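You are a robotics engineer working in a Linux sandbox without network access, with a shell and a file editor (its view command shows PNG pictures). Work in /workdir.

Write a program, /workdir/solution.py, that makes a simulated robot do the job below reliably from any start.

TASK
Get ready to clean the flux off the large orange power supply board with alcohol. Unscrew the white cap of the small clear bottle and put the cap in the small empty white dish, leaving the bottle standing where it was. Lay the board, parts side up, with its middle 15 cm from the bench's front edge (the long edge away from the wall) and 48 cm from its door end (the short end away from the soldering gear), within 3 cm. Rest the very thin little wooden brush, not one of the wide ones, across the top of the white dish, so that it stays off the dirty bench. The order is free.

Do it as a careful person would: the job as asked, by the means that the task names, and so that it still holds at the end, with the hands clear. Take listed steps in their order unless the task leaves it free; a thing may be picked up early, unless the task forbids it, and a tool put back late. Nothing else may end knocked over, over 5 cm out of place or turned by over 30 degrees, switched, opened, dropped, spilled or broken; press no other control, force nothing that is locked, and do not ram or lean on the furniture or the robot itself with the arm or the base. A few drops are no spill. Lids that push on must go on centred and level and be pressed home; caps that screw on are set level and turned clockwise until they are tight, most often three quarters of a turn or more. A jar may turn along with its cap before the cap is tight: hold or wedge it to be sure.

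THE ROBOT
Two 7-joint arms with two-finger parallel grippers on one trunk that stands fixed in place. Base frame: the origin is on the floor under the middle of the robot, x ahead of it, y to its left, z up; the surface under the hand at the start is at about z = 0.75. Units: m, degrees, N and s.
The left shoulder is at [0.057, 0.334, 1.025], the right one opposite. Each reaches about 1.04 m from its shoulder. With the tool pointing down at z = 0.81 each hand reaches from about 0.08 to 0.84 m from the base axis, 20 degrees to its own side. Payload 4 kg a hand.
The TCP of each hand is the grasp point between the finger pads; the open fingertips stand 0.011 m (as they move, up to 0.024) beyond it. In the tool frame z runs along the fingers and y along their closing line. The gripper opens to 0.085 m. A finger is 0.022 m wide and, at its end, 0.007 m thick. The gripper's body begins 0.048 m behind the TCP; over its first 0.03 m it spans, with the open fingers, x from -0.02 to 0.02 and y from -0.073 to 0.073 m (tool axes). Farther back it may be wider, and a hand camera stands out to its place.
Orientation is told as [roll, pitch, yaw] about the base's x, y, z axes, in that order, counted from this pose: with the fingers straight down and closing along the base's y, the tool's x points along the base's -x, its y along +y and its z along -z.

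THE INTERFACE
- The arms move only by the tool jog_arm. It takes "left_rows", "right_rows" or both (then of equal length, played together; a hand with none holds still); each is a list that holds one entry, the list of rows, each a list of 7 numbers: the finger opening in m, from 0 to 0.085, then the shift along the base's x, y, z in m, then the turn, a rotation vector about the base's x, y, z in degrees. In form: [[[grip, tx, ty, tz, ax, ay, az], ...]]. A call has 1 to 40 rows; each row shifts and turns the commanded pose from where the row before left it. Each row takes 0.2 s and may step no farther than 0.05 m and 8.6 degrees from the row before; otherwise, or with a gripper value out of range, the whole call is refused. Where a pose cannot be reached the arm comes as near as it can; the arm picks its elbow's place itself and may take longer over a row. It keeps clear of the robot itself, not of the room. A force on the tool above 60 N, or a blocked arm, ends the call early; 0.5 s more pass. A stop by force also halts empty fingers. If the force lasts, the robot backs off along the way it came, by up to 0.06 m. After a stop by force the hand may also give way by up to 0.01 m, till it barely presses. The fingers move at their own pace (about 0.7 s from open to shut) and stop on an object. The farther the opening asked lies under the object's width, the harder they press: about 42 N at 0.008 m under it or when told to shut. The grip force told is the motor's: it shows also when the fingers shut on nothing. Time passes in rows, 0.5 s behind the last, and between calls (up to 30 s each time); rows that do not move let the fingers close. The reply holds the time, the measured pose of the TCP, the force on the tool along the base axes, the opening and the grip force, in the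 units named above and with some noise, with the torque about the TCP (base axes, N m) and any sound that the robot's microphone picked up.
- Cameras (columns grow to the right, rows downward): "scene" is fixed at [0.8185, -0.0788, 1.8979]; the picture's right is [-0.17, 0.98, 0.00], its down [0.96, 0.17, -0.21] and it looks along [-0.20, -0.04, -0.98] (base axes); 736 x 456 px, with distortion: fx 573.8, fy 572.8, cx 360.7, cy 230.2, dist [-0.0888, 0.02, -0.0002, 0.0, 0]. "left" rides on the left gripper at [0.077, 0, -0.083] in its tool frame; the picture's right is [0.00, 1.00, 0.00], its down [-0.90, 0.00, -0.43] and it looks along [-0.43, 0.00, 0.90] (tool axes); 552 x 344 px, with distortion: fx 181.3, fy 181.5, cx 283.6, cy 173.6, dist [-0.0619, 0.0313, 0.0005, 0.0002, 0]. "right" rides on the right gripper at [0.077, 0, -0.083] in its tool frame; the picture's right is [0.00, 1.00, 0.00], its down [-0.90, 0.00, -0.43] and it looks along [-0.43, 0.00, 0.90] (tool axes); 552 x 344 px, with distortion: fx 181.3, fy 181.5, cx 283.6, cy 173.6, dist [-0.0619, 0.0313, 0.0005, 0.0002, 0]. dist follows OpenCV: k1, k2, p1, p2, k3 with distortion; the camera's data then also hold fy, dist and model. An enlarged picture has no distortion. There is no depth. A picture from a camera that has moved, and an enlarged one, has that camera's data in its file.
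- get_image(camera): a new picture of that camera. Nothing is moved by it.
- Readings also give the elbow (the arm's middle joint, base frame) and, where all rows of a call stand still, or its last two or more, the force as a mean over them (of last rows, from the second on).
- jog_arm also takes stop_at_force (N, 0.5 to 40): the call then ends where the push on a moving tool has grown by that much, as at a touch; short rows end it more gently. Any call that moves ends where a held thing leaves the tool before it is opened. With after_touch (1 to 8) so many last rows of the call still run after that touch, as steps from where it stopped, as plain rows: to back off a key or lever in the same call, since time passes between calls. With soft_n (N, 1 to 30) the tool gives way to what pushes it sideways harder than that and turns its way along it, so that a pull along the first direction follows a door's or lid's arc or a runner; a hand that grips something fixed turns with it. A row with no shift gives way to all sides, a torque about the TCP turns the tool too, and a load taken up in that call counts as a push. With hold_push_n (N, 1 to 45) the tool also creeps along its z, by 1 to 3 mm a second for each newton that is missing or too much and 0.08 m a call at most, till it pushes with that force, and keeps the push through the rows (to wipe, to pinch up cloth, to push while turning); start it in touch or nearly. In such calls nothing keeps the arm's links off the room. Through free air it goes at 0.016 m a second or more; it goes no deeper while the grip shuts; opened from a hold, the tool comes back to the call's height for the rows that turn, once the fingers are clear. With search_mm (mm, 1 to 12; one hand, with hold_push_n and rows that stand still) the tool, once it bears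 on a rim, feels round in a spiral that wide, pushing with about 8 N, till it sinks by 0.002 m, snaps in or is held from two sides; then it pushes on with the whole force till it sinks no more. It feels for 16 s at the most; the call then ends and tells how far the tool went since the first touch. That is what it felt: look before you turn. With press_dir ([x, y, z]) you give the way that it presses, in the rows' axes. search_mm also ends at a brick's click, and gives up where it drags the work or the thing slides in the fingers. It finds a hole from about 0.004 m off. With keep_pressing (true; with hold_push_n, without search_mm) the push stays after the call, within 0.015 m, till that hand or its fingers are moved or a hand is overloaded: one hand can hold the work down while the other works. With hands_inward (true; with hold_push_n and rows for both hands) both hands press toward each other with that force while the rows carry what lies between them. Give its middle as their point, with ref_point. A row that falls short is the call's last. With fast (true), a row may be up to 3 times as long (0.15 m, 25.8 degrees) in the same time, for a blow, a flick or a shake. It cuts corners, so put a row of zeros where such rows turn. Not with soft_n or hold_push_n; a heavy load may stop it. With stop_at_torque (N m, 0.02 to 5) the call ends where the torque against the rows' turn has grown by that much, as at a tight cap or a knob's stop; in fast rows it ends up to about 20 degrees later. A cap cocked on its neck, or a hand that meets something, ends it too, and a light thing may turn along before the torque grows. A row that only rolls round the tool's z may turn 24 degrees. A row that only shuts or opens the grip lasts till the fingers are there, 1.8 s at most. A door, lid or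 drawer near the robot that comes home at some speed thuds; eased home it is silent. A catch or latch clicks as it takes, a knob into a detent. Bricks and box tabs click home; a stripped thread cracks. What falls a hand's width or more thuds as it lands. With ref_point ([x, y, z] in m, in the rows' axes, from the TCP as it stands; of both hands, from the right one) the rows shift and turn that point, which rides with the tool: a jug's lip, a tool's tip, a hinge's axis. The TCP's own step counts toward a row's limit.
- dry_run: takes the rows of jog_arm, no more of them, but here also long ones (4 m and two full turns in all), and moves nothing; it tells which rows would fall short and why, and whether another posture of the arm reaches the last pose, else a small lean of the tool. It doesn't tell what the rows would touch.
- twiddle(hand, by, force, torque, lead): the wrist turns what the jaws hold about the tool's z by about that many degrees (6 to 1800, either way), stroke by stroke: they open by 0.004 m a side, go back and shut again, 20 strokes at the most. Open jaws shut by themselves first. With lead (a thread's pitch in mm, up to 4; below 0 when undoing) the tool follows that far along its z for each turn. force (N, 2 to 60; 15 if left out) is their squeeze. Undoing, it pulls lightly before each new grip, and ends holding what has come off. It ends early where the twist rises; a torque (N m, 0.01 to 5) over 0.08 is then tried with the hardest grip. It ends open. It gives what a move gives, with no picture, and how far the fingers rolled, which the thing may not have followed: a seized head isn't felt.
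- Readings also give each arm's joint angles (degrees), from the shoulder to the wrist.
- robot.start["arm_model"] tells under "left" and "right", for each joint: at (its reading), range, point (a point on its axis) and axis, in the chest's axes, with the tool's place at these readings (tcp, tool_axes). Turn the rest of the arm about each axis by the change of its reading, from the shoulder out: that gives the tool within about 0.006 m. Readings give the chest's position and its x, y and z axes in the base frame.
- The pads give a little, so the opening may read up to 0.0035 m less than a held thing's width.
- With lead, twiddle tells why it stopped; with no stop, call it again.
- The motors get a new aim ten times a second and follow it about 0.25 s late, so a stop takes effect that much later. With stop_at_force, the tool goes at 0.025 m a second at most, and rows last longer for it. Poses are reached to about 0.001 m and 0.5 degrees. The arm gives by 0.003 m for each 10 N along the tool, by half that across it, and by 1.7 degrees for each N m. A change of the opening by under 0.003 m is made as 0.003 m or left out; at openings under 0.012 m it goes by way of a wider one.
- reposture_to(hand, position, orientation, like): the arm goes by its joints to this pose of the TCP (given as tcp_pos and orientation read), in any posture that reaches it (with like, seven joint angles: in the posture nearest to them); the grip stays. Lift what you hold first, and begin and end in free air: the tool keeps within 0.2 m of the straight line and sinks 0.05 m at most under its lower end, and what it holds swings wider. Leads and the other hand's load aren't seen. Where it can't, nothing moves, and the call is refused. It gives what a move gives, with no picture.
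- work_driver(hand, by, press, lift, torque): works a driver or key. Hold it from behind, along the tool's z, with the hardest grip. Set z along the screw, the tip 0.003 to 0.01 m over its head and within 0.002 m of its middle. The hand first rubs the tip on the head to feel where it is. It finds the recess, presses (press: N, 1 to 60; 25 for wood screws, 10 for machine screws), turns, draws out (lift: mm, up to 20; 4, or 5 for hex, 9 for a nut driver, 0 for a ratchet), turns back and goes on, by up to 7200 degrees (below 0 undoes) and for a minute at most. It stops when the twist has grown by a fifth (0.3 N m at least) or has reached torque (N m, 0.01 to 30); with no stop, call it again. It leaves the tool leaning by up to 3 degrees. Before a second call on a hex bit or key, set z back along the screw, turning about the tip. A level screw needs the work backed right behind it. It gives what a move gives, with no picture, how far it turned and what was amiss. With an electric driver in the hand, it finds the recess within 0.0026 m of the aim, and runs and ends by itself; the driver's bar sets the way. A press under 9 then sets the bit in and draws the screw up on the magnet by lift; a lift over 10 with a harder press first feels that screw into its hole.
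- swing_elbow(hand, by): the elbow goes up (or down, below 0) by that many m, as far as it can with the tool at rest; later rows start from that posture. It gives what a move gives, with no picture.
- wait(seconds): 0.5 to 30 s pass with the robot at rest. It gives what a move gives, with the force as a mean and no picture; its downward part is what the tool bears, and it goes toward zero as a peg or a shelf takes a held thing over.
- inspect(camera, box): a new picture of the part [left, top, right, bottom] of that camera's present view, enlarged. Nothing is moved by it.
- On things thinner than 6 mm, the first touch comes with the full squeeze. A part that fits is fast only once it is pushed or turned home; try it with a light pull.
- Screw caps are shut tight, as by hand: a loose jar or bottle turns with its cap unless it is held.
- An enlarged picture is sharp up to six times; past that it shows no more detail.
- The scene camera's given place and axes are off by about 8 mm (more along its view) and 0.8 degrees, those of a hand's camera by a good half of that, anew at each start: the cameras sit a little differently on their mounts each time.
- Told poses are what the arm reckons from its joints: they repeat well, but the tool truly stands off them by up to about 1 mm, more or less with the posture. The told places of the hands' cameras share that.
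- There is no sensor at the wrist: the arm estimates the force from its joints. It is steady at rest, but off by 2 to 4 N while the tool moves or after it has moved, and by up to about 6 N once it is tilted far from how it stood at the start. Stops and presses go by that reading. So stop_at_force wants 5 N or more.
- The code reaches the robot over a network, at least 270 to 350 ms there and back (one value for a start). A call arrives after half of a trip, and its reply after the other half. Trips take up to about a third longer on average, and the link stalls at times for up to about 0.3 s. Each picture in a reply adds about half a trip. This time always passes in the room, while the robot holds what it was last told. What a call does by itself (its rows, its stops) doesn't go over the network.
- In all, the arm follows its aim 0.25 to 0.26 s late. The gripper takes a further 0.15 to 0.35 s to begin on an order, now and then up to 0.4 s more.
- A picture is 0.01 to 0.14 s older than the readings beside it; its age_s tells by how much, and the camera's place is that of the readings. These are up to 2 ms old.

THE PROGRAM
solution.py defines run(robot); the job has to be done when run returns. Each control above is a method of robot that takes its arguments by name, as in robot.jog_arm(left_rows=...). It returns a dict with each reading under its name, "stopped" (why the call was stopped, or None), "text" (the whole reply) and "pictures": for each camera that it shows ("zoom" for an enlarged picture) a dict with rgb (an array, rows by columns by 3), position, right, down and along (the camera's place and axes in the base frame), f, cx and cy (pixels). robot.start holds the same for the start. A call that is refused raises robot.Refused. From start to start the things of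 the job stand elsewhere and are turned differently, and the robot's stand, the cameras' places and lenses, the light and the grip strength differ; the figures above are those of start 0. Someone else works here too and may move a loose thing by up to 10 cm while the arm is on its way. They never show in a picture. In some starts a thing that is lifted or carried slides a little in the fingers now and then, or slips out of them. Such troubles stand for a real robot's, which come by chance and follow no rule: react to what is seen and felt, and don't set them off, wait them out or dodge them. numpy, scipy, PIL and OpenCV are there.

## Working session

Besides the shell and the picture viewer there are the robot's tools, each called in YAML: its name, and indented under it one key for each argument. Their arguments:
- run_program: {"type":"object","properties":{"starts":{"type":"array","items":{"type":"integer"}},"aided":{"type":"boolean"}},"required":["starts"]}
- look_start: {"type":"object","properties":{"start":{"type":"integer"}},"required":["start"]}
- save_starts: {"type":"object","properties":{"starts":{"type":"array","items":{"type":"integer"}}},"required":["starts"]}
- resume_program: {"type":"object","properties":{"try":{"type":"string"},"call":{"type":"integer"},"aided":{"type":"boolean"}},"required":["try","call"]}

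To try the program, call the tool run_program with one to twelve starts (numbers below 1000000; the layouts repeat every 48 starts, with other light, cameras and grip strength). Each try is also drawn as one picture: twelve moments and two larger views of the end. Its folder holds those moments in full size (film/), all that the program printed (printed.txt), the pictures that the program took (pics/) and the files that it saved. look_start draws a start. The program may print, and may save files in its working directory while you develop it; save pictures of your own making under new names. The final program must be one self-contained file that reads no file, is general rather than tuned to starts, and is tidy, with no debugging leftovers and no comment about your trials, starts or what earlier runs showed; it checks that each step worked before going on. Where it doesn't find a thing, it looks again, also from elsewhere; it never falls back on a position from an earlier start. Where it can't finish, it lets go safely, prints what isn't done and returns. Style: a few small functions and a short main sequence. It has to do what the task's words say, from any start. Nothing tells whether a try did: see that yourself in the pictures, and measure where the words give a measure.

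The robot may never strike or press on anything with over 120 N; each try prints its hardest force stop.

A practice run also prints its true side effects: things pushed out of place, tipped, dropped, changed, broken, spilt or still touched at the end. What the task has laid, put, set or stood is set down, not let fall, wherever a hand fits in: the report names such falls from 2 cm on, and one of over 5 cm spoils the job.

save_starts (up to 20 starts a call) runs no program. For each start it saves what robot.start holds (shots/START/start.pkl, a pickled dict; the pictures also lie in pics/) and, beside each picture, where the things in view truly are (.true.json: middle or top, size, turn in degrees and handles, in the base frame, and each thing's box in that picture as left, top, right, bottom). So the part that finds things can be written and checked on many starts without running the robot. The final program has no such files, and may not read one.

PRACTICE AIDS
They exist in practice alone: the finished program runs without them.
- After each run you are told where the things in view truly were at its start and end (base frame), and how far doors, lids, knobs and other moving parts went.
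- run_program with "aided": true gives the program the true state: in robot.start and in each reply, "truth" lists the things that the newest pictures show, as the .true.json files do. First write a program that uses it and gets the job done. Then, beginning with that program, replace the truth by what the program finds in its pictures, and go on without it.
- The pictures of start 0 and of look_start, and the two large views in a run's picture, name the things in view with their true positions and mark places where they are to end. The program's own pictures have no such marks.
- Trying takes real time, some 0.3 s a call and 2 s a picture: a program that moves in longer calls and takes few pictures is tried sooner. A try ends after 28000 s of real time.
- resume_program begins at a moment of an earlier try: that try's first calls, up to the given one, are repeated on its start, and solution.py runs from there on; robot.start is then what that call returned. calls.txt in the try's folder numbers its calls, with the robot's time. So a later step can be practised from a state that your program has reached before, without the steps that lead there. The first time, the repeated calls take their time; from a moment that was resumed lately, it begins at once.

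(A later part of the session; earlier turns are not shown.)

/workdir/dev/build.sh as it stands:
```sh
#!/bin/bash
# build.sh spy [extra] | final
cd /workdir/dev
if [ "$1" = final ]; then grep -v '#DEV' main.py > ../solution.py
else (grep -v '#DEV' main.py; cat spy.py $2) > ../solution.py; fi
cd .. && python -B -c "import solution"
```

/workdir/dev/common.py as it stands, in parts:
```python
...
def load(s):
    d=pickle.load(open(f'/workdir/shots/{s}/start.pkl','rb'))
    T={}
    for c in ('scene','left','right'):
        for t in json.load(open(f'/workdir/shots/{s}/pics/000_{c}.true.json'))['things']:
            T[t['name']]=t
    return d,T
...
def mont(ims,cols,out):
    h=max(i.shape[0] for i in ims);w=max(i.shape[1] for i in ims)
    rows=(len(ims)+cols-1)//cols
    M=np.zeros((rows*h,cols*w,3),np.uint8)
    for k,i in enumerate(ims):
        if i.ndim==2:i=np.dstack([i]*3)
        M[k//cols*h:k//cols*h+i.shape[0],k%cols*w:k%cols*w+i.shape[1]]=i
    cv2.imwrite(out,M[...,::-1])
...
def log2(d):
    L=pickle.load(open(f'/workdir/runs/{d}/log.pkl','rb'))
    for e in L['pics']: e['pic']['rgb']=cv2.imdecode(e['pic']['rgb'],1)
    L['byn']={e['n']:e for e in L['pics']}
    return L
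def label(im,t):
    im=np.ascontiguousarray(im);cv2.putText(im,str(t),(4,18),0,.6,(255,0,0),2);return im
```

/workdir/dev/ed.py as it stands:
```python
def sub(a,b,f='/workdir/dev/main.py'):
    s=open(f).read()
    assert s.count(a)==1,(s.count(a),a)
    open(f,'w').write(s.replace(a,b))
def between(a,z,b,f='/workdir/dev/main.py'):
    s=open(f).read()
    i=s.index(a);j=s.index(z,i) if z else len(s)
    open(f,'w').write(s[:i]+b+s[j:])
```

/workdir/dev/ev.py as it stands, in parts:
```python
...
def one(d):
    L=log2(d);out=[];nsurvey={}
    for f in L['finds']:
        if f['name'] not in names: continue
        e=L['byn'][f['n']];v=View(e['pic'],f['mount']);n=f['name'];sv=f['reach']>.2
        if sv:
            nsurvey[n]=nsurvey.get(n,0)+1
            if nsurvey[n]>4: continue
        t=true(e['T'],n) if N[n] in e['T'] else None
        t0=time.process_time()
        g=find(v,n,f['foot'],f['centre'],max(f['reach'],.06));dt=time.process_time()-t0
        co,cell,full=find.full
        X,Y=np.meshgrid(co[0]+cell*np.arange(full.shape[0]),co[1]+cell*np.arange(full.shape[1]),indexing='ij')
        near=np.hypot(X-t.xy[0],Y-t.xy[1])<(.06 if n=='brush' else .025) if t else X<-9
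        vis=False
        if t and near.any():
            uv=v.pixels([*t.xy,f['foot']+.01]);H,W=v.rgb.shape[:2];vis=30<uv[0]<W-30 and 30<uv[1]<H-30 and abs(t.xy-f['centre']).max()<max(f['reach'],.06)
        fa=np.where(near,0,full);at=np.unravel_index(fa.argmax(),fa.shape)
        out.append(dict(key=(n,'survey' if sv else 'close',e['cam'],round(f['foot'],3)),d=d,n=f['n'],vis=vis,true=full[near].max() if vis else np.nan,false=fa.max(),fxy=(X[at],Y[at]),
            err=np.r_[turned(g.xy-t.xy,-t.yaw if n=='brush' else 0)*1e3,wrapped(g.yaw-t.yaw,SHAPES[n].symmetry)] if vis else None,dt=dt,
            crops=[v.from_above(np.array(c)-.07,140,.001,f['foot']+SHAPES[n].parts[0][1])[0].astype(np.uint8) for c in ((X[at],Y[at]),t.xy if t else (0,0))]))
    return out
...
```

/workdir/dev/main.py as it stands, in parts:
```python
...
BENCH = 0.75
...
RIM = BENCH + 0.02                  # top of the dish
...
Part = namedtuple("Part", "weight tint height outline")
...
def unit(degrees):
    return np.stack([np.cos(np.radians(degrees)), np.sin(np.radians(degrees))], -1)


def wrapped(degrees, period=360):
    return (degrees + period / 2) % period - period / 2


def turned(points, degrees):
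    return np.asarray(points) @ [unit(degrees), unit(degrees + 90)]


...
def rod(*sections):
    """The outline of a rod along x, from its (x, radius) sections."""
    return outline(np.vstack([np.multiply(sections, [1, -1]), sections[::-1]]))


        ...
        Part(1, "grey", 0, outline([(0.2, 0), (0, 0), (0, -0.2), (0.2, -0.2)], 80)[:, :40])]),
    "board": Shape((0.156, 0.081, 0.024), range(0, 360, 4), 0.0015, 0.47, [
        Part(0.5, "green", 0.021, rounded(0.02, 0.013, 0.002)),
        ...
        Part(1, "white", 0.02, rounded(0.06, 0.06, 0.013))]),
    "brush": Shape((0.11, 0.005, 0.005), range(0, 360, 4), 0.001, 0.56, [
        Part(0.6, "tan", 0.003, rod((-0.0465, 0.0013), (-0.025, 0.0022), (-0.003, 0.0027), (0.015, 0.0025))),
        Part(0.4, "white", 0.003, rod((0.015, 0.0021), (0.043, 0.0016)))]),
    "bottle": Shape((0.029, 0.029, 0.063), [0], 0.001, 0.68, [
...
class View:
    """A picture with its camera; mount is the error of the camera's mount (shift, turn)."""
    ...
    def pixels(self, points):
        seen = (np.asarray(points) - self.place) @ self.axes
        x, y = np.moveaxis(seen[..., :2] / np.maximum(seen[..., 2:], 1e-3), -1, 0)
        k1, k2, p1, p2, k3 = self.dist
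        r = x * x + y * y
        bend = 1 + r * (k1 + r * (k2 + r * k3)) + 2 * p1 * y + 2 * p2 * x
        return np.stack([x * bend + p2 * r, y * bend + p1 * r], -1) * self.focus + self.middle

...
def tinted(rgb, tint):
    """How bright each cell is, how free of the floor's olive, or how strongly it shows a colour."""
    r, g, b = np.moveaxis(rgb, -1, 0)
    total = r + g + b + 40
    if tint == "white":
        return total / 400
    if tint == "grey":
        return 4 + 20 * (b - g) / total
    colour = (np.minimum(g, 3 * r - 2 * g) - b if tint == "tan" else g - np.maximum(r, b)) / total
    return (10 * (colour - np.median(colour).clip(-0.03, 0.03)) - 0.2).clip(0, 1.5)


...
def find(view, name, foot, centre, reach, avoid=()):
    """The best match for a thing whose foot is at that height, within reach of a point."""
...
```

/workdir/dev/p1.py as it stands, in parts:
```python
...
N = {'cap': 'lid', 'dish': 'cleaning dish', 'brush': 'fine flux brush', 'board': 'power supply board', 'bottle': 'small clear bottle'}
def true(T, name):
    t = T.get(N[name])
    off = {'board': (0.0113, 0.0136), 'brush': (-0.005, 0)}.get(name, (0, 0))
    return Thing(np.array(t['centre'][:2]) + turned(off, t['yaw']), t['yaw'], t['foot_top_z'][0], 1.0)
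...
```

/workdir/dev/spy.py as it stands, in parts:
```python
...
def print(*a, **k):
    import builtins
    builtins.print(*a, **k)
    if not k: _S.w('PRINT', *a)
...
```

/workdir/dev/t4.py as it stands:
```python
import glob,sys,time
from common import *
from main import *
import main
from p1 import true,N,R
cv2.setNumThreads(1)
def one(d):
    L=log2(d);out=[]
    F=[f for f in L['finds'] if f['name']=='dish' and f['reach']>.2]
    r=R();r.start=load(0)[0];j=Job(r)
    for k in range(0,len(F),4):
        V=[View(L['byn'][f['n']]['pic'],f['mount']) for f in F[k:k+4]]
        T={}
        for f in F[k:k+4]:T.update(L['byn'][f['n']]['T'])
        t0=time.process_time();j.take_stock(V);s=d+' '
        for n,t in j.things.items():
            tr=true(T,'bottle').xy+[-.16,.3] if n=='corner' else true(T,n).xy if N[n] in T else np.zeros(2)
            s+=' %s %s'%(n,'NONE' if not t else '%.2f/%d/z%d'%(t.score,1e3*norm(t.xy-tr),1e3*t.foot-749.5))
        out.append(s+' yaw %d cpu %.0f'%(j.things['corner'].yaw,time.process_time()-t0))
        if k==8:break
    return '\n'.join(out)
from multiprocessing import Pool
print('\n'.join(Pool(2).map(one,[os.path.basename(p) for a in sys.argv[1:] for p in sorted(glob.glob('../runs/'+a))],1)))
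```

```bash
cd /workdir/dev && cat > t5.py <<'E'
import glob,sys,time
from common import *
from main import *
from p1 import true,N,R
cv2.setNumThreads(1)
def one(d):
    L=log2(d);out=[]
    seen=set()
    for f in L['finds']:
        if f['n'] in seen: continue
        seen.add(f['n'])
        e=L['byn'][f['n']]
        if N['brush'] not in e['T']: continue
        t=true(e['T'],'brush');v=View(e['pic'],f['mount'])
        if f['reach']<.2 and f['name']!='brush': continue
        foot=BENCH if t.foot<.76 else RIM
        uv=v.pixels([[*(t.xy+s*unit(t.yaw)),foot] for s in (-.04,.04)])
        if not ((uv>0)&(uv<v.size)).all(): continue
        g=find(v,'brush',foot,t.xy,.04)
        out.append((d,f['n'],f['reach']>.2,foot>.76,g.score,*(turned(g.xy-t.xy,-t.yaw)*1e3),wrapped(g.yaw-t.yaw),f['mount']))
    return out
if __name__=='__main__':
    from multiprocessing import Pool
    O=sum(Pool(2).map(one,[os.path.basename(p) for a in sys.argv[1:] for p in sorted(glob.glob('../runs/'+a))],1),[])
    for k in ((True,False),(True,True),(False,False)):
        A=np.array([o[4:8] for o in O if o[2:4]==k])
        if len(A):print(k,len(A),'score',np.percentile(A[:,0],[0,20,50]).round(2),'along',np.percentile(A[:,1],[0,10,50,90,100]).round(1),'across',abs(A[:,2]).max().round(1),'yaw',abs(A[:,3]).max().round(1))
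    ims=[]
    for o in sorted(O,key=lambda o:-abs(o[5]))[:10]:
        print(o[:4],np.round(o[4:8],2))
        L=log2(o[0]);e=L['byn'][o[1]];t=true(e['T'],'brush');v=View(e['pic'],o[8])
        a,b=np.meshgrid(np.arange(-.08,.08,.00025),np.arange(-.012,.012,.00025))
        P=np.insert(t.xy+turned(np.stack([a,b],-1),t.yaw),2,t.foot+.003,axis=-1)
        im=cv2.remap(v.rgb,v.pixels(P).astype(np.float32),None,1)
        tan=tinted(im,'tan')
        im=label(im.astype(np.uint8),'%s:%d %.0f'%(o[0][4:],o[1],o[5]))
        im[-5:,::40]=255
        ims+=[im,(tan*170).astype(np.uint8)]
    mont(ims,2,'m0.png')
E
python t5.py '006*' '007*' '008*'
```

```text
multiprocessing.pool.RemoteTraceback: 
"""
Traceback (most recent call last):
  File "/workdir/dev/t5.py", line 7, in one
    L=log2(d);out=[]
  File "/workdir/dev/common.py", line 43, in log2
    for e in L['pics']: e['pic']['rgb']=cv2.imdecode(e['pic']['rgb'],1)
             ~^^^^^^^^
TypeError: list indices must be integers or slices, not str
"""

The above exception was the direct cause of the following exception:

Traceback (most recent call last):
  File "/workdir/dev/t5.py", line 24, in <module>
    O=sum(Pool(2).map(one,[os.path.basename(p) for a in sys.argv[1:] for p in sorted(glob.glob('../runs/'+a))],1),[])
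          ~~~~~~~~~~~^^^^^^^^^^^^^^^^^^^^^^^^^^^^^^^^^^^^^^^^^^^^^^^^^^^^^^^^^^^^^^^^^^^^^^^^^^^^^^^^^^^^^^^^^^^^
TypeError: list indices must be integers or slices, not str
```

View /workdir/dev/m0.png

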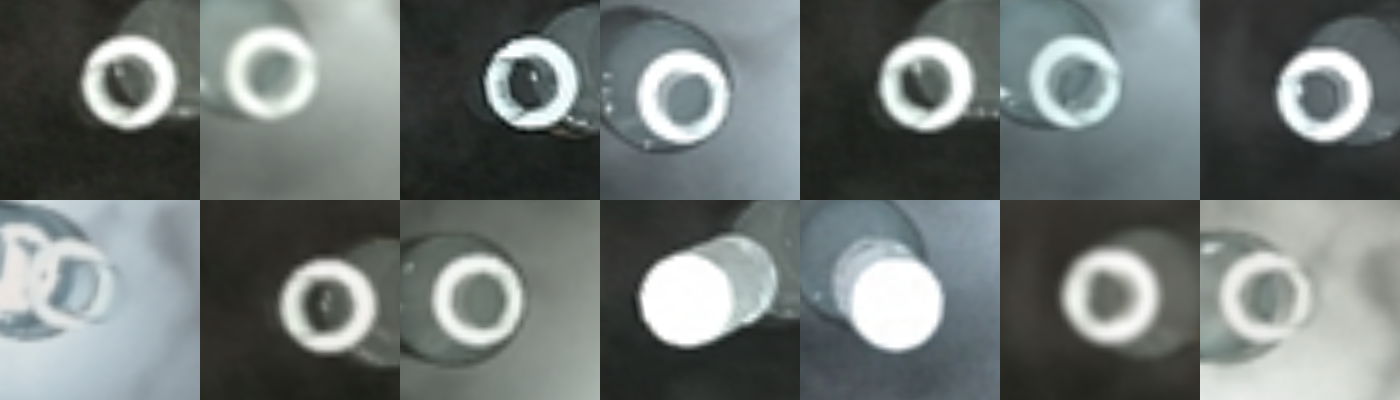

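```bash
cd /workdir/dev && for d in ../runs/006*; do python - <<E
import pickle
L=pickle.load(open('$d/log.pkl','rb'));print('$d',type(L).__name__,end='; ')
E
done; python t5.py '007*' '008*'
```

```text
../runs/006_start0 list; ../runs/006_start10 list; ../runs/006_start17 list; ../runs/006_start2 list; ../runs/006_start20 list; ../runs/006_start25 list; ../runs/006_start28 list; ../runs/006_start29 list; ../runs/006_start3 list; ../runs/006_start30 list; ../runs/006_start4 list; ../runs/006_start6 list; (True, False) 33 score [0.59 0.62 0.64] along [-1.7 -1.6  0.6  1.7  3.1] across 3.6 yaw 3.0
(True, True) 26 score [0.53 0.62 0.66] along [-10.6  -4.4  -0.8   4.4  12. ] across 2.8 yaw 179.0
(False, False) 16 score [0.24 0.77 0.79] along [-24.3  -3.1  -0.6   0.6   1.5] across 1.9 yaw 16.0
('008_start30', 79, False, False) [  0.24 -24.34   0.18 -16.  ]
('007_start1', 100, True, True) [ 0.66 12.01 -0.56 -1.  ]
('008_start4', 131, True, True) [  0.53 -10.58   1.08 179.  ]
('007_start1', 126, True, True) [ 0.67 10.35 -0.39 -1.  ]
('008_start4', 105, True, True) [  0.56 -10.09   1.53 179.  ]
('008_start18', 123, True, True) [ 0.71  5.94 -0.84  0.  ]
('008_start20', 100, True, True) [ 0.67 -4.56  0.97  0.  ]
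('008_start20', 126, True, True) [ 0.68 -4.24  0.9   0.  ]
('008_start30', 97, False, False) [ 0.85 -3.99  0.47  0.  ]
('007_start1', 68, True, False) [ 0.62  3.07  1.86 -2.  ]
```

View /workdir/dev/m0.png

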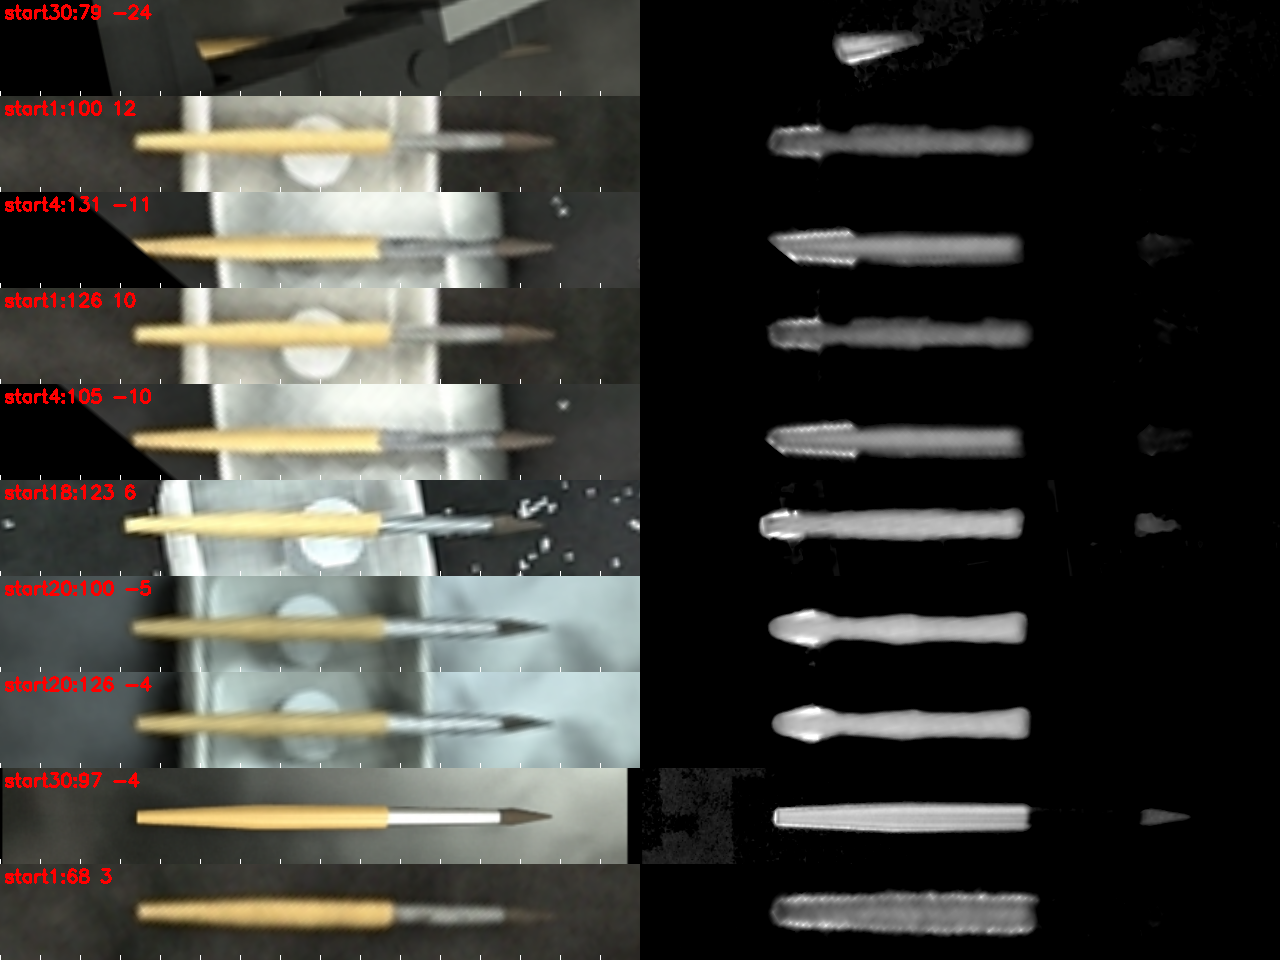

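```bash
cd /workdir/dev && python - <<'E'
from ed import *
sub('''        Part(0.6, "tan", 0.003, rod((-0.0465, 0.0013), (-0.025, 0.0022), (-0.003, 0.0027), (0.015, 0.0025))),
        Part(0.4, "white", 0.003, rod((0.015, 0.0021), (0.043, 0.0016)))]),''',
'''        Part(0.55, "tan", 0.003, rod((-0.046, 0.0013), (-0.025, 0.0022), (-0.003, 0.0027), (0.016, 0.0025))),
        Part(0.15, "tan", 0.003, np.array([[(-0.046, 0), (0.016, 0)], [(1, 0), (-1, 0)]])),
        Part(0.3, "white", 0.003, rod((0.016, 0.0021), (0.044, 0.0016)))]),''')
E
python t5.py '007*' '008*'; python t4.py '007*' '008*'
```

```text
(True, False) 33 score [0.56 0.58 0.62] along [-3.3 -2.4 -0.7  0.7  2.7] across 3.6 yaw 3.0
(True, True) 26 score [0.54 0.63 0.65] along [-3.7 -3.1 -1.4  1.   2. ] across 2.3 yaw 3.0
(False, False) 16 score [0.24 0.72 0.79] along [-25.3  -2.5  -0.4   1.    1. ] across 2.0 yaw 16.0
('008_start30', 79, False, False) [  0.24 -25.33   0.55 -16.  ]
('008_start20', 95, True, True) [ 0.64 -3.66  0.44 -1.  ]
('008_start6', 124, True, True) [ 0.57 -3.38  2.24  2.  ]
('008_start18', 26, True, False) [ 0.58 -3.3   1.41 -3.  ]
('008_start20', 121, True, True) [ 0.65 -3.28 -1.01  1.  ]
('008_start6', 98, True, True) [ 0.57 -2.91  2.26  2.  ]
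('008_start20', 26, True, False) [ 0.59 -2.88 -1.67  2.  ]
('008_start30', 142, True, True) [ 0.65 -2.69 -0.08  2.  ]
('007_start1', 26, True, False) [ 0.56  2.67  1.33 -2.  ]
('007_start1', 78, False, False) [ 0.82 -2.67 -1.33  1.  ]
007_start1  corner 0.88/2/z0 board 0.63/0/z0 dish 0.95/0/z0 brush 0.80/2/z0 bottle 0.95/0/z0 cap 0.95/0/z53 yaw 0 cpu 7
007_start1  corner 0.88/3/z0 board 0.65/2/z0 dish 0.95/0/z0 brush 0.80/2/z0 bottle 0.95/0/z0 cap 0.88/0/z4 yaw 0 cpu 8
007_start1  corner 0.88/3/z0 board 0.63/0/z0 dish 0.90/1/z0 brush 0.69/1/z20 bottle 0.95/1/z0 cap 0.88/1/z4 yaw 0 cpu 10

008_start18  corner 0.93/2/z0 board 0.63/1/z0 dish 0.91/2/z0 brush 0.74/2/z0 bottle 0.94/2/z0 cap 0.94/2/z53 yaw 0 cpu 9
008_start18  corner 0.93/2/z0 board 0.66/1/z0 dish 0.90/3/z0 brush 0.73/1/z0 bottle 0.95/1/z0 cap 0.89/2/z4 yaw 0 cpu 7
008_start18  corner 0.93/2/z0 board 0.62/1/z0 dish 0.86/2/z0 brush 0.70/1/z20 bottle 0.94/1/z0 cap 0.89/2/z4 yaw 0 cpu 8
008_start20  corner 0.90/3/z0 board 0.63/1/z0 dish 0.94/0/z0 brush 0.80/1/z0 bottle 0.94/0/z0 cap 0.94/0/z53 yaw 0 cpu 8
008_start20  corner 0.90/3/z0 board 0.62/1/z0 dish 0.95/0/z0 brush 0.80/1/z0 bottle 0.95/0/z0 cap 0.91/1/z4 yaw 0 cpu 10
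008_start20  corner 0.90/3/z0 board 0.63/1/z0 dish 0.90/0/z0 brush 0.66/1/z20 bottle 0.95/0/z0 cap 0.91/1/z4 yaw 0 cpu 12
008_start25  corner 0.90/2/z0 board 0.65/0/z0 dish 0.89/0/z0 brush 0.74/1/z0 bottle 0.83/0/z0 cap 0.83/0/z53 yaw 1 cpu 9
008_start25  corner 0.90/2/z0 board 0.64/3/z0 dish 0.86/0/z0 brush 0.75/1/z0 bottle 0.94/1/z0 cap 0.55/1/z4 yaw 1 cpu 9
008_start25  corner 0.90/2/z0 board 0.65/3/z0 dish 0.82/0/z0 brush 0.67/0/z20 bottle 0.95/1/z0 cap 0.55/1/z4 yaw 1 cpu 12
008_start30  corner 0.70/1/z0 board 0.68/0/z0 dish 0.97/1/z0 brush 0.62/0/z0 bottle 0.93/1/z0 cap 0.93/1/z53 yaw 0 cpu 11
008_start30  corner 0.70/1/z0 board 0.64/0/z0 dish 0.97/0/z0 brush 0.61/0/z0 bottle 0.95/0/z0 cap 0.89/0/z4 yaw 0 cpu 12
008_start30  corner 0.70/1/z0 board 0.71/0/z0 dish 0.97/0/z0 brush 0.60/3/z0 bottle 0.96/0/z0 cap 0.89/0/z4 yaw 0 cpu 11
008_start4  corner 0.91/2/z0 board 0.62/1/z0 dish 0.87/2/z0 brush 0.62/1/z0 bottle 0.95/2/z0 cap 0.95/2/z53 yaw 0 cpu 10
008_start4  corner 0.91/3/z0 board 0.63/1/z0 dish 0.86/2/z0 brush 0.64/3/z0 bottle 0.94/1/z0 cap 0.94/1/z53 yaw 0 cpu 12
008_start4  corner 0.91/4/z0 board 0.66/1/z0 dish 0.87/1/z0 brush 0.62/3/z0 bottle 0.95/2/z0 cap 0.95/2/z53 yaw 0 cpu 12
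008_start6  corner 0.89/1/z0 board 0.68/0/z0 dish 0.90/4/z0 brush 0.57/3/z0 bottle 0.81/2/z0 cap 0.81/2/z53 yaw 0 cpu 10
008_start6  corner 0.89/0/z0 board 0.67/0/z0 dish 0.90/4/z0 brush 0.59/6/z0 bottle 0.91/2/z0 cap NONE yaw 0 cpu 12
008_start6  corner 0.89/0/z0 board 0.67/0/z0 dish 0.83/3/z0 brush 0.67/1/z20 bottle 0.92/2/z0 cap NONE yaw 0 cpu 14
```

```bash
cd /workdir/dev && sed -i 's/SHAPES\[n\].symmetry/90 if n=="dish" else 360/; s/SHAPES\[n\].parts\[0\]\[1\]/SHAPES[n].parts[0].height/' ev.py && python ev.py brush '007*' '008*' && ./build.sh spy
```

```text
brush close left 0.75 12 true [0.69 0.73 0.78] false [0.   0.35] bad [] mean [-0.4  0.6 -0.2] max [2.7 2.  2. ] t 0.4
brush close left 0.77 6 true [0.67 0.68 0.77] false [0.   0.33] bad [] mean [-0.6 -0.   0.3] max [2.3 1.1 1. ] t 0.3
brush close right 0.75 4 true [0.22 0.59 0.84] false [0. 0.] bad [] mean [-6.7 -0.4 -3.8] max [25.3  1.6 16. ] t 0.4
brush close right 0.77 1 true [0.77 0.77 0.77] false [0. 0.] bad [] mean [-0.1 -0.6  0. ] max [0.1 0.6 0. ] t 0.3
brush survey left 0.75 6 true [0.56 0.56 0.58] false [0.4  0.55] bad [] mean [-1.1  0.6  0. ] max [2.8 2.7 3. ] t 1.1
brush survey right 0.75 6 true [0.62 0.65 0.73] false [0.52 0.55] bad [] mean [-0.3 -1.   0.8] max [1.9 2.1 2. ] t 1.0
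('brush', 'close', 'right', 0.75) 008_start30 79 [-25.3   0.6 -16. ] 0.22
('brush', 'survey', 'left', 0.75) 008_start6 26 [-2.7  2.7 -2. ] 0.56
('brush', 'survey', 'left', 0.75) 008_start20 26 [-2.8 -1.4  2. ] 0.58
('brush', 'survey', 'left', 0.75) 007_start1 26 [ 2.7  1.3 -2. ] 0.56
('brush', 'close', 'left', 0.75) 007_start1 78 [-2.7 -1.3  1. ] 0.82
('brush', 'close', 'left', 0.75) 008_start6 77 [-2.3  1.   0. ] 0.69
```

View /workdir/dev/m0.png

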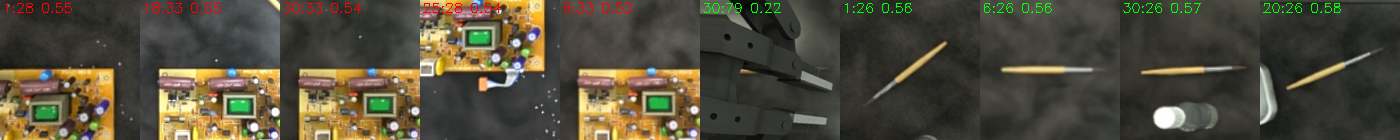

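```bash
cd /workdir/dev && python - <<'E'
from ed import *
sub("g=find(v,n,f['foot'],f['centre'],max(f['reach'],.06))","g=find(v,n,f['foot'],f['centre'],max(f['reach'],.06),[('board',true(e['T'],'board'))] if n in('brush','cap') and N['board'] in e['T'] else ())",'ev.py')
E
python ev.py brush,board '007*' '008*' | grep -v '^('; cp main.py main_bak.py; python - <<'E'
from ed import *
sub('''    colour = (np.minimum(g, 3 * r - 2 * g) - b if tint == "tan" else g - np.maximum(r, b)) / total
    return (10 * (colour - np.median(colour).clip(-0.03, 0.03)) - 0.2).clip(0, 1.5)''',
'''    colour = (np.minimum(g, 3 * r - 2 * g) - b if tint == "tan" else g - np.maximum(r, b)) / (total + 400)
    return (18 * (colour - np.median(colour).clip(-0.015, 0.015)) - 0.2).clip(0)''')
E
python ev.py brush,board '007*' '008*' | grep -v '^('
```

```text
board close left 0.75 6 true [0.63 0.64 0.66] false [0.16 0.2 ] bad [] mean [ 0.7 -0.3  0.7] max [1.6 0.8 2. ] t 0.3
board close right 0.75 8 true [0.62 0.66 0.69] false [0.14 0.16] bad [] mean [ 0.7 -0.4  0.9] max [1.6 1.3 2. ] t 0.2
board survey left 0.75 3 true [0.57 0.58 0.6 ] false [0.21 0.37] bad [] mean [1.3 1.9 1. ] max [1.6 2.7 3. ] t 0.4
board survey right 0.75 8 true [0.63 0.63 0.65] false [0.14 0.31] bad [] mean [ 0.   0.3 -0.5] max [1.6 2.8 1. ] t 0.3
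brush close left 0.75 12 true [0.69 0.73 0.78] false [0.   0.35] bad [] mean [-0.4  0.6 -0.2] max [2.7 2.  2. ] t 0.4
brush close left 0.77 6 true [0.67 0.68 0.77] false [0. 0.] bad [] mean [-0.6 -0.   0.3] max [2.3 1.1 1. ] t 0.4
brush close right 0.75 4 true [0.22 0.59 0.84] false [0. 0.] bad [] mean [-6.7 -0.4 -3.8] max [25.3  1.6 16. ] t 0.4
brush close right 0.77 1 true [0.77 0.77 0.77] false [0. 0.] bad [] mean [-0.1 -0.6  0. ] max [0.1 0.6 0. ] t 0.3
brush survey left 0.75 6 true [0.56 0.56 0.58] false [0.31 0.48] bad [] mean [-1.1  0.6  0. ] max [2.8 2.7 3. ] t 1.2
brush survey right 0.75 6 true [0.62 0.65 0.73] false [0.27 0.46] bad [] mean [-0.3 -1.   0.8] max [1.9 2.1 2. ] t 0.8
board close left 0.75 6 true [0.67 0.69 0.71] false [0.16 0.2 ] bad [] mean [ 0.8 -0.3  0. ] max [1.6 0.8 0. ] t 0.2
board close right 0.75 8 true [0.68 0.69 0.73] false [0.13 0.19] bad [] mean [ 1.3 -0.2 -0.4] max [2.1 1.3 1. ] t 0.3
board survey left 0.75 3 true [0.7  0.71 0.73] false [0.2  0.38] bad [] mean [ 1.4  0.2 -0.3] max [2.1 0.7 1. ] t 0.4
board survey right 0.75 8 true [0.64 0.71 0.72] false [0.14 0.29] bad [] mean [ 0.1 -0.8  0.1] max [1.6 2.3 1. ] t 0.3
brush close left 0.75 12 true [0.77 0.79 0.87] false [0. 0.] bad [] mean [-0.6  0.4  0.1] max [2.6 1.4 1. ] t 0.4
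brush close left 0.77 6 true [0.76 0.77 0.79] false [0. 0.] bad [] mean [-0.8 -0.   0.2] max [2.1 1.1 1. ] t 0.4
brush close right 0.75 4 true [0.22 0.61 0.87] false [0. 0.] bad [] mean [-7.3 -0.2 -3.5] max [30.3  1.4 15. ] t 0.4
brush close right 0.77 1 true [0.79 0.79 0.79] false [0. 0.] bad [] mean [ 0.2 -0.7  0. ] max [0.2 0.7 0. ] t 0.4
brush survey left 0.75 6 true [0.7  0.77 0.8 ] false [0.23 0.48] bad [] mean [-1.3  0.5  0.5] max [3.7 1.5 2. ] t 1.0
brush survey right 0.75 6 true [0.7  0.77 0.82] false [0.15 0.5 ] bad [] mean [-0.7 -0.7  0.3] max [1.9 1.7 1. ] t 0.8
```

View /workdir/dev/m0.png

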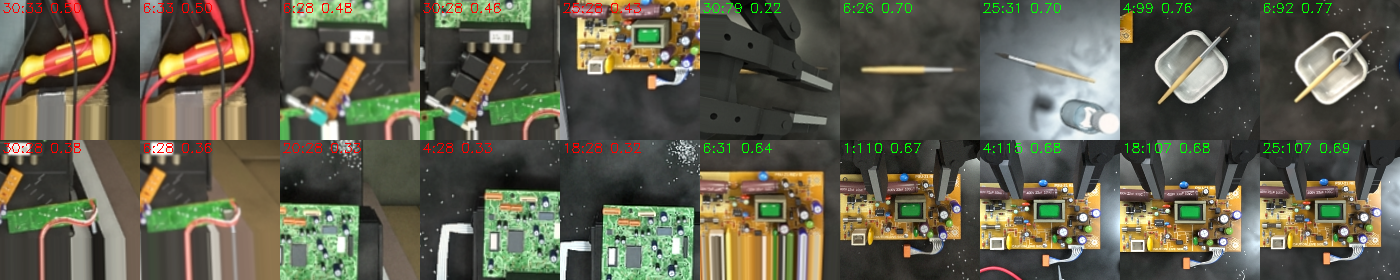

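```bash
cd /workdir/dev && python - <<'E'
from ed import *
sub('range(0, 360, 4), 0.001, 0.56,','range(0, 360, 4), 0.001, 0.6,')
sub('range(0, 360, 4), 0.0015, 0.47,','range(0, 360, 4), 0.0015, 0.52,')
E
./build.sh spy
```

```text
(no output)
```

run_program:
  starts: [4,12,37,0]
  aided: true

```text
start 4: the program ran to its end; ended at 433 s after 150 calls; force stops 0; side effects: none; picture: runs/009_start4/film.png
truly, at the start (base frame, m): small clear bottle middle [0.7, 0.0, 0.78], turned -90.0 degrees; cleaning dish middle [0.945, -0.036, 0.76], turned -139.0 degrees; power supply board middle [0.894, -0.171, 0.761], turned 90.0 degrees; workbench front top [0.67, -0.22, 0.75], turned -90.0 degrees; fine flux brush middle [0.794, 0.189, 0.753], turned 95.0 degrees; lid middle [0.7, 0.0, 0.808], turned -90.0 degrees
truly, at the end (base frame, m): small clear bottle middle [0.7, 0.0, 0.78], turned -90.0 degrees; cleaning dish middle [0.944, -0.036, 0.76], turned -139.0 degrees; power supply board middle [0.7, -0.178, 0.761], turned 90.0 degrees; workbench front top [0.67, -0.22, 0.75], turned -90.0 degrees; fine flux brush middle [0.939, -0.03, 0.773], turned 136.0 degrees; soldering iron middle [0.917, -0.705, 0.789], turned 0.0 degrees; solder reel middle [0.886, -0.778, 0.761], turned 0.0 degrees; iron stand middle [0.929, -0.705, 0.779], turned -90.0 degrees
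truly, parts that move: narrow ribbon cable turns from -12 (shut) to 80 (open) degrees: 2 at the start, 2 to 2 on the way, 2 at the end; volume shaft turns from 0 (shut) to 270 (open) degrees: 0 at the start, 0 to 0 on the way, 0 at the end; wide ribbon cable turns from -12 (shut) to 80 (open) degrees: -0 at the start, -0 to -0 on the way, -0 at the end; tweezers leg turns from 0 (shut) to 4 (open) degrees: -0 at the start, -0 to -0 on the way, -0 at the end
While putting the bottle's cap in the dish: the left hand did not get where it was sent
All done.

start 12: the program ran to its end; ended at 359 s after 124 calls; force stops 0; side effects: none; picture: runs/009_start12/film.png
truly, at the start (base frame, m): small clear bottle middle [0.7, 0.0, 0.78], turned -90.0 degrees; cleaning dish middle [0.843, 0.098, 0.76], turned -63.0 degrees; power supply board middle [0.903, -0.098, 0.761], turned 90.0 degrees; workbench front top [0.67, -0.22, 0.75], turned -90.0 degrees; fine flux brush middle [0.621, -0.077, 0.753], turned 13.0 degrees; lid middle [0.7, 0.0, 0.808], turned -90.0 degrees
truly, at the end (base frame, m): small clear bottle middle [0.701, 0.0, 0.78], turned -91.0 degrees; cleaning dish middle [0.843, 0.097, 0.76], turned -62.0 degrees; power supply board middle [0.701, -0.178, 0.761], turned 90.0 degrees; workbench front top [0.67, -0.22, 0.75], turned -90.0 degrees; fine flux brush middle [0.849, 0.1, 0.773], turned 27.0 degrees; soldering iron middle [0.917, -0.705, 0.789], turned 0.0 degrees; solder reel middle [0.886, -0.778, 0.761], turned 0.0 degrees; iron stand middle [0.929, -0.705, 0.779], turned -90.0 degrees
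truly, parts that move: narrow ribbon cable turns from -12 (shut) to 80 (open) degrees: 2 at the start, 2 to 2 on the way, 2 at the end; volume shaft turns from 0 (shut) to 270 (open) degrees: 0 at the start, 0 to 0 on the way, 0 at the end; wide ribbon cable turns from -12 (shut) to 80 (open) degrees: -0 at the start, -0 to -0 on the way, -0 at the end; tweezers leg turns from 0 (shut) to 4 (open) degrees: -0 at the start, -0 to -0 on the way, -0 at the end
All done.

start 37: the program ran to its end; ended at 344 s after 124 calls; force stops 0; side effects: none; picture: runs/009_start37/film.png
truly, at the start (base frame, m): small clear bottle middle [0.7, 0.0, 0.78], turned -90.0 degrees; cleaning dish middle [0.913, 0.073, 0.76], turned -3.0 degrees; power supply board middle [0.922, -0.048, 0.761], turned 90.0 degrees; workbench front top [0.67, -0.22, 0.75], turned -90.0 degrees; fine flux brush middle [0.785, -0.026, 0.753], turned -134.0 degrees; lid middle [0.7, 0.0, 0.808], turned -90.0 degrees
truly, at the end (base frame, m): small clear bottle middle [0.701, -0.001, 0.78], turned -90.0 degrees; cleaning dish middle [0.913, 0.072, 0.76], turned -3.0 degrees; power supply board middle [0.7, -0.179, 0.761], turned 90.0 degrees; workbench front top [0.67, -0.22, 0.75], turned -90.0 degrees; fine flux brush middle [0.907, 0.073, 0.773], turned -177.0 degrees; soldering iron middle [0.917, -0.705, 0.789], turned 0.0 degrees; solder reel middle [0.886, -0.778, 0.761], turned 0.0 degrees; iron stand middle [0.929, -0.705, 0.779], turned -90.0 degrees
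truly, parts that move: narrow ribbon cable turns from -12 (shut) to 80 (open) degrees: 2 at the start, 2 to 2 on the way, 2 at the end; volume shaft turns from 0 (shut) to 270 (open) degrees: 0 at the start, 0 to 0 on the way, 0 at the end; wide ribbon cable turns from -12 (shut) to 80 (open) degrees: -0 at the start, -0 to -0 on the way, -0 at the end; tweezers leg turns from 0 (shut) to 4 (open) degrees: -0 at the start, -0 to -0 on the way, -0 at the end
All done.

start 0: the program ran to its end; ended at 359 s after 126 calls; force stops 0; side effects: none; picture: runs/009_start0/film.png
truly, at the start (base frame, m): small clear bottle middle [0.6, 0.1, 0.78], turned -90.0 degrees; cleaning dish middle [0.585, 0.19, 0.76], turned 92.0 degrees; power supply board middle [0.831, 0.124, 0.761], turned 90.0 degrees; workbench front top [0.57, -0.12, 0.75], turned -90.0 degrees; fine flux brush middle [0.516, 0.154, 0.753], turned -178.0 degrees; lid middle [0.6, 0.1, 0.808], turned -90.0 degrees; blown fuse middle [0.835, 0.072, 0.756], turned 90.0 degrees; player front panel middle [0.872, -0.278, 0.789], turned -5.0 degrees; tweezers leg middle [0.914, -0.041, 0.755], turned to -0.0 degrees (shut 0.0, open 4.0)
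truly, at the end (base frame, m): small clear bottle middle [0.599, 0.1, 0.78], turned -90.0 degrees; cleaning dish middle [0.585, 0.19, 0.76], turned 92.0 degrees; power supply board middle [0.6, -0.076, 0.761], turned 90.0 degrees; workbench front top [0.57, -0.12, 0.75], turned -90.0 degrees; fine flux brush middle [0.581, 0.189, 0.773], turned -178.0 degrees; soldering iron middle [0.817, -0.605, 0.789], turned 0.0 degrees; solder reel middle [0.786, -0.678, 0.761], turned 0.0 degrees; iron stand middle [0.829, -0.605, 0.779], turned -90.0 degrees; iron cord middle [0.79, -0.772, 0.755]; brass wool tip cleaner middle [0.89, -0.678, 0.763], turned -90.0 degrees; desoldering pump middle [0.57, -0.941, 0.759], turned -90.0 degrees
truly, parts that move: tweezers leg turns from 0 (shut) to 4 (open) degrees: -0 at the start, -0 to -0 on the way, -0 at the end; narrow ribbon cable turns from -12 (shut) to 80 (open) degrees: 2 at the start, 2 to 2 on the way, 2 at the end; wide ribbon cable turns from -12 (shut) to 80 (open) degrees: -0 at the start, -0 to -0 on the way, -0 at the end; volume shaft turns from 0 (shut) to 270 (open) degrees: 0 at the start, 0 to 0 on the way, 0 at the end; meter dial turns from 0 (shut) to 180 (open) degrees: 90 at the start, 90 to 90 on the way, 90 at the end
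All done.
```

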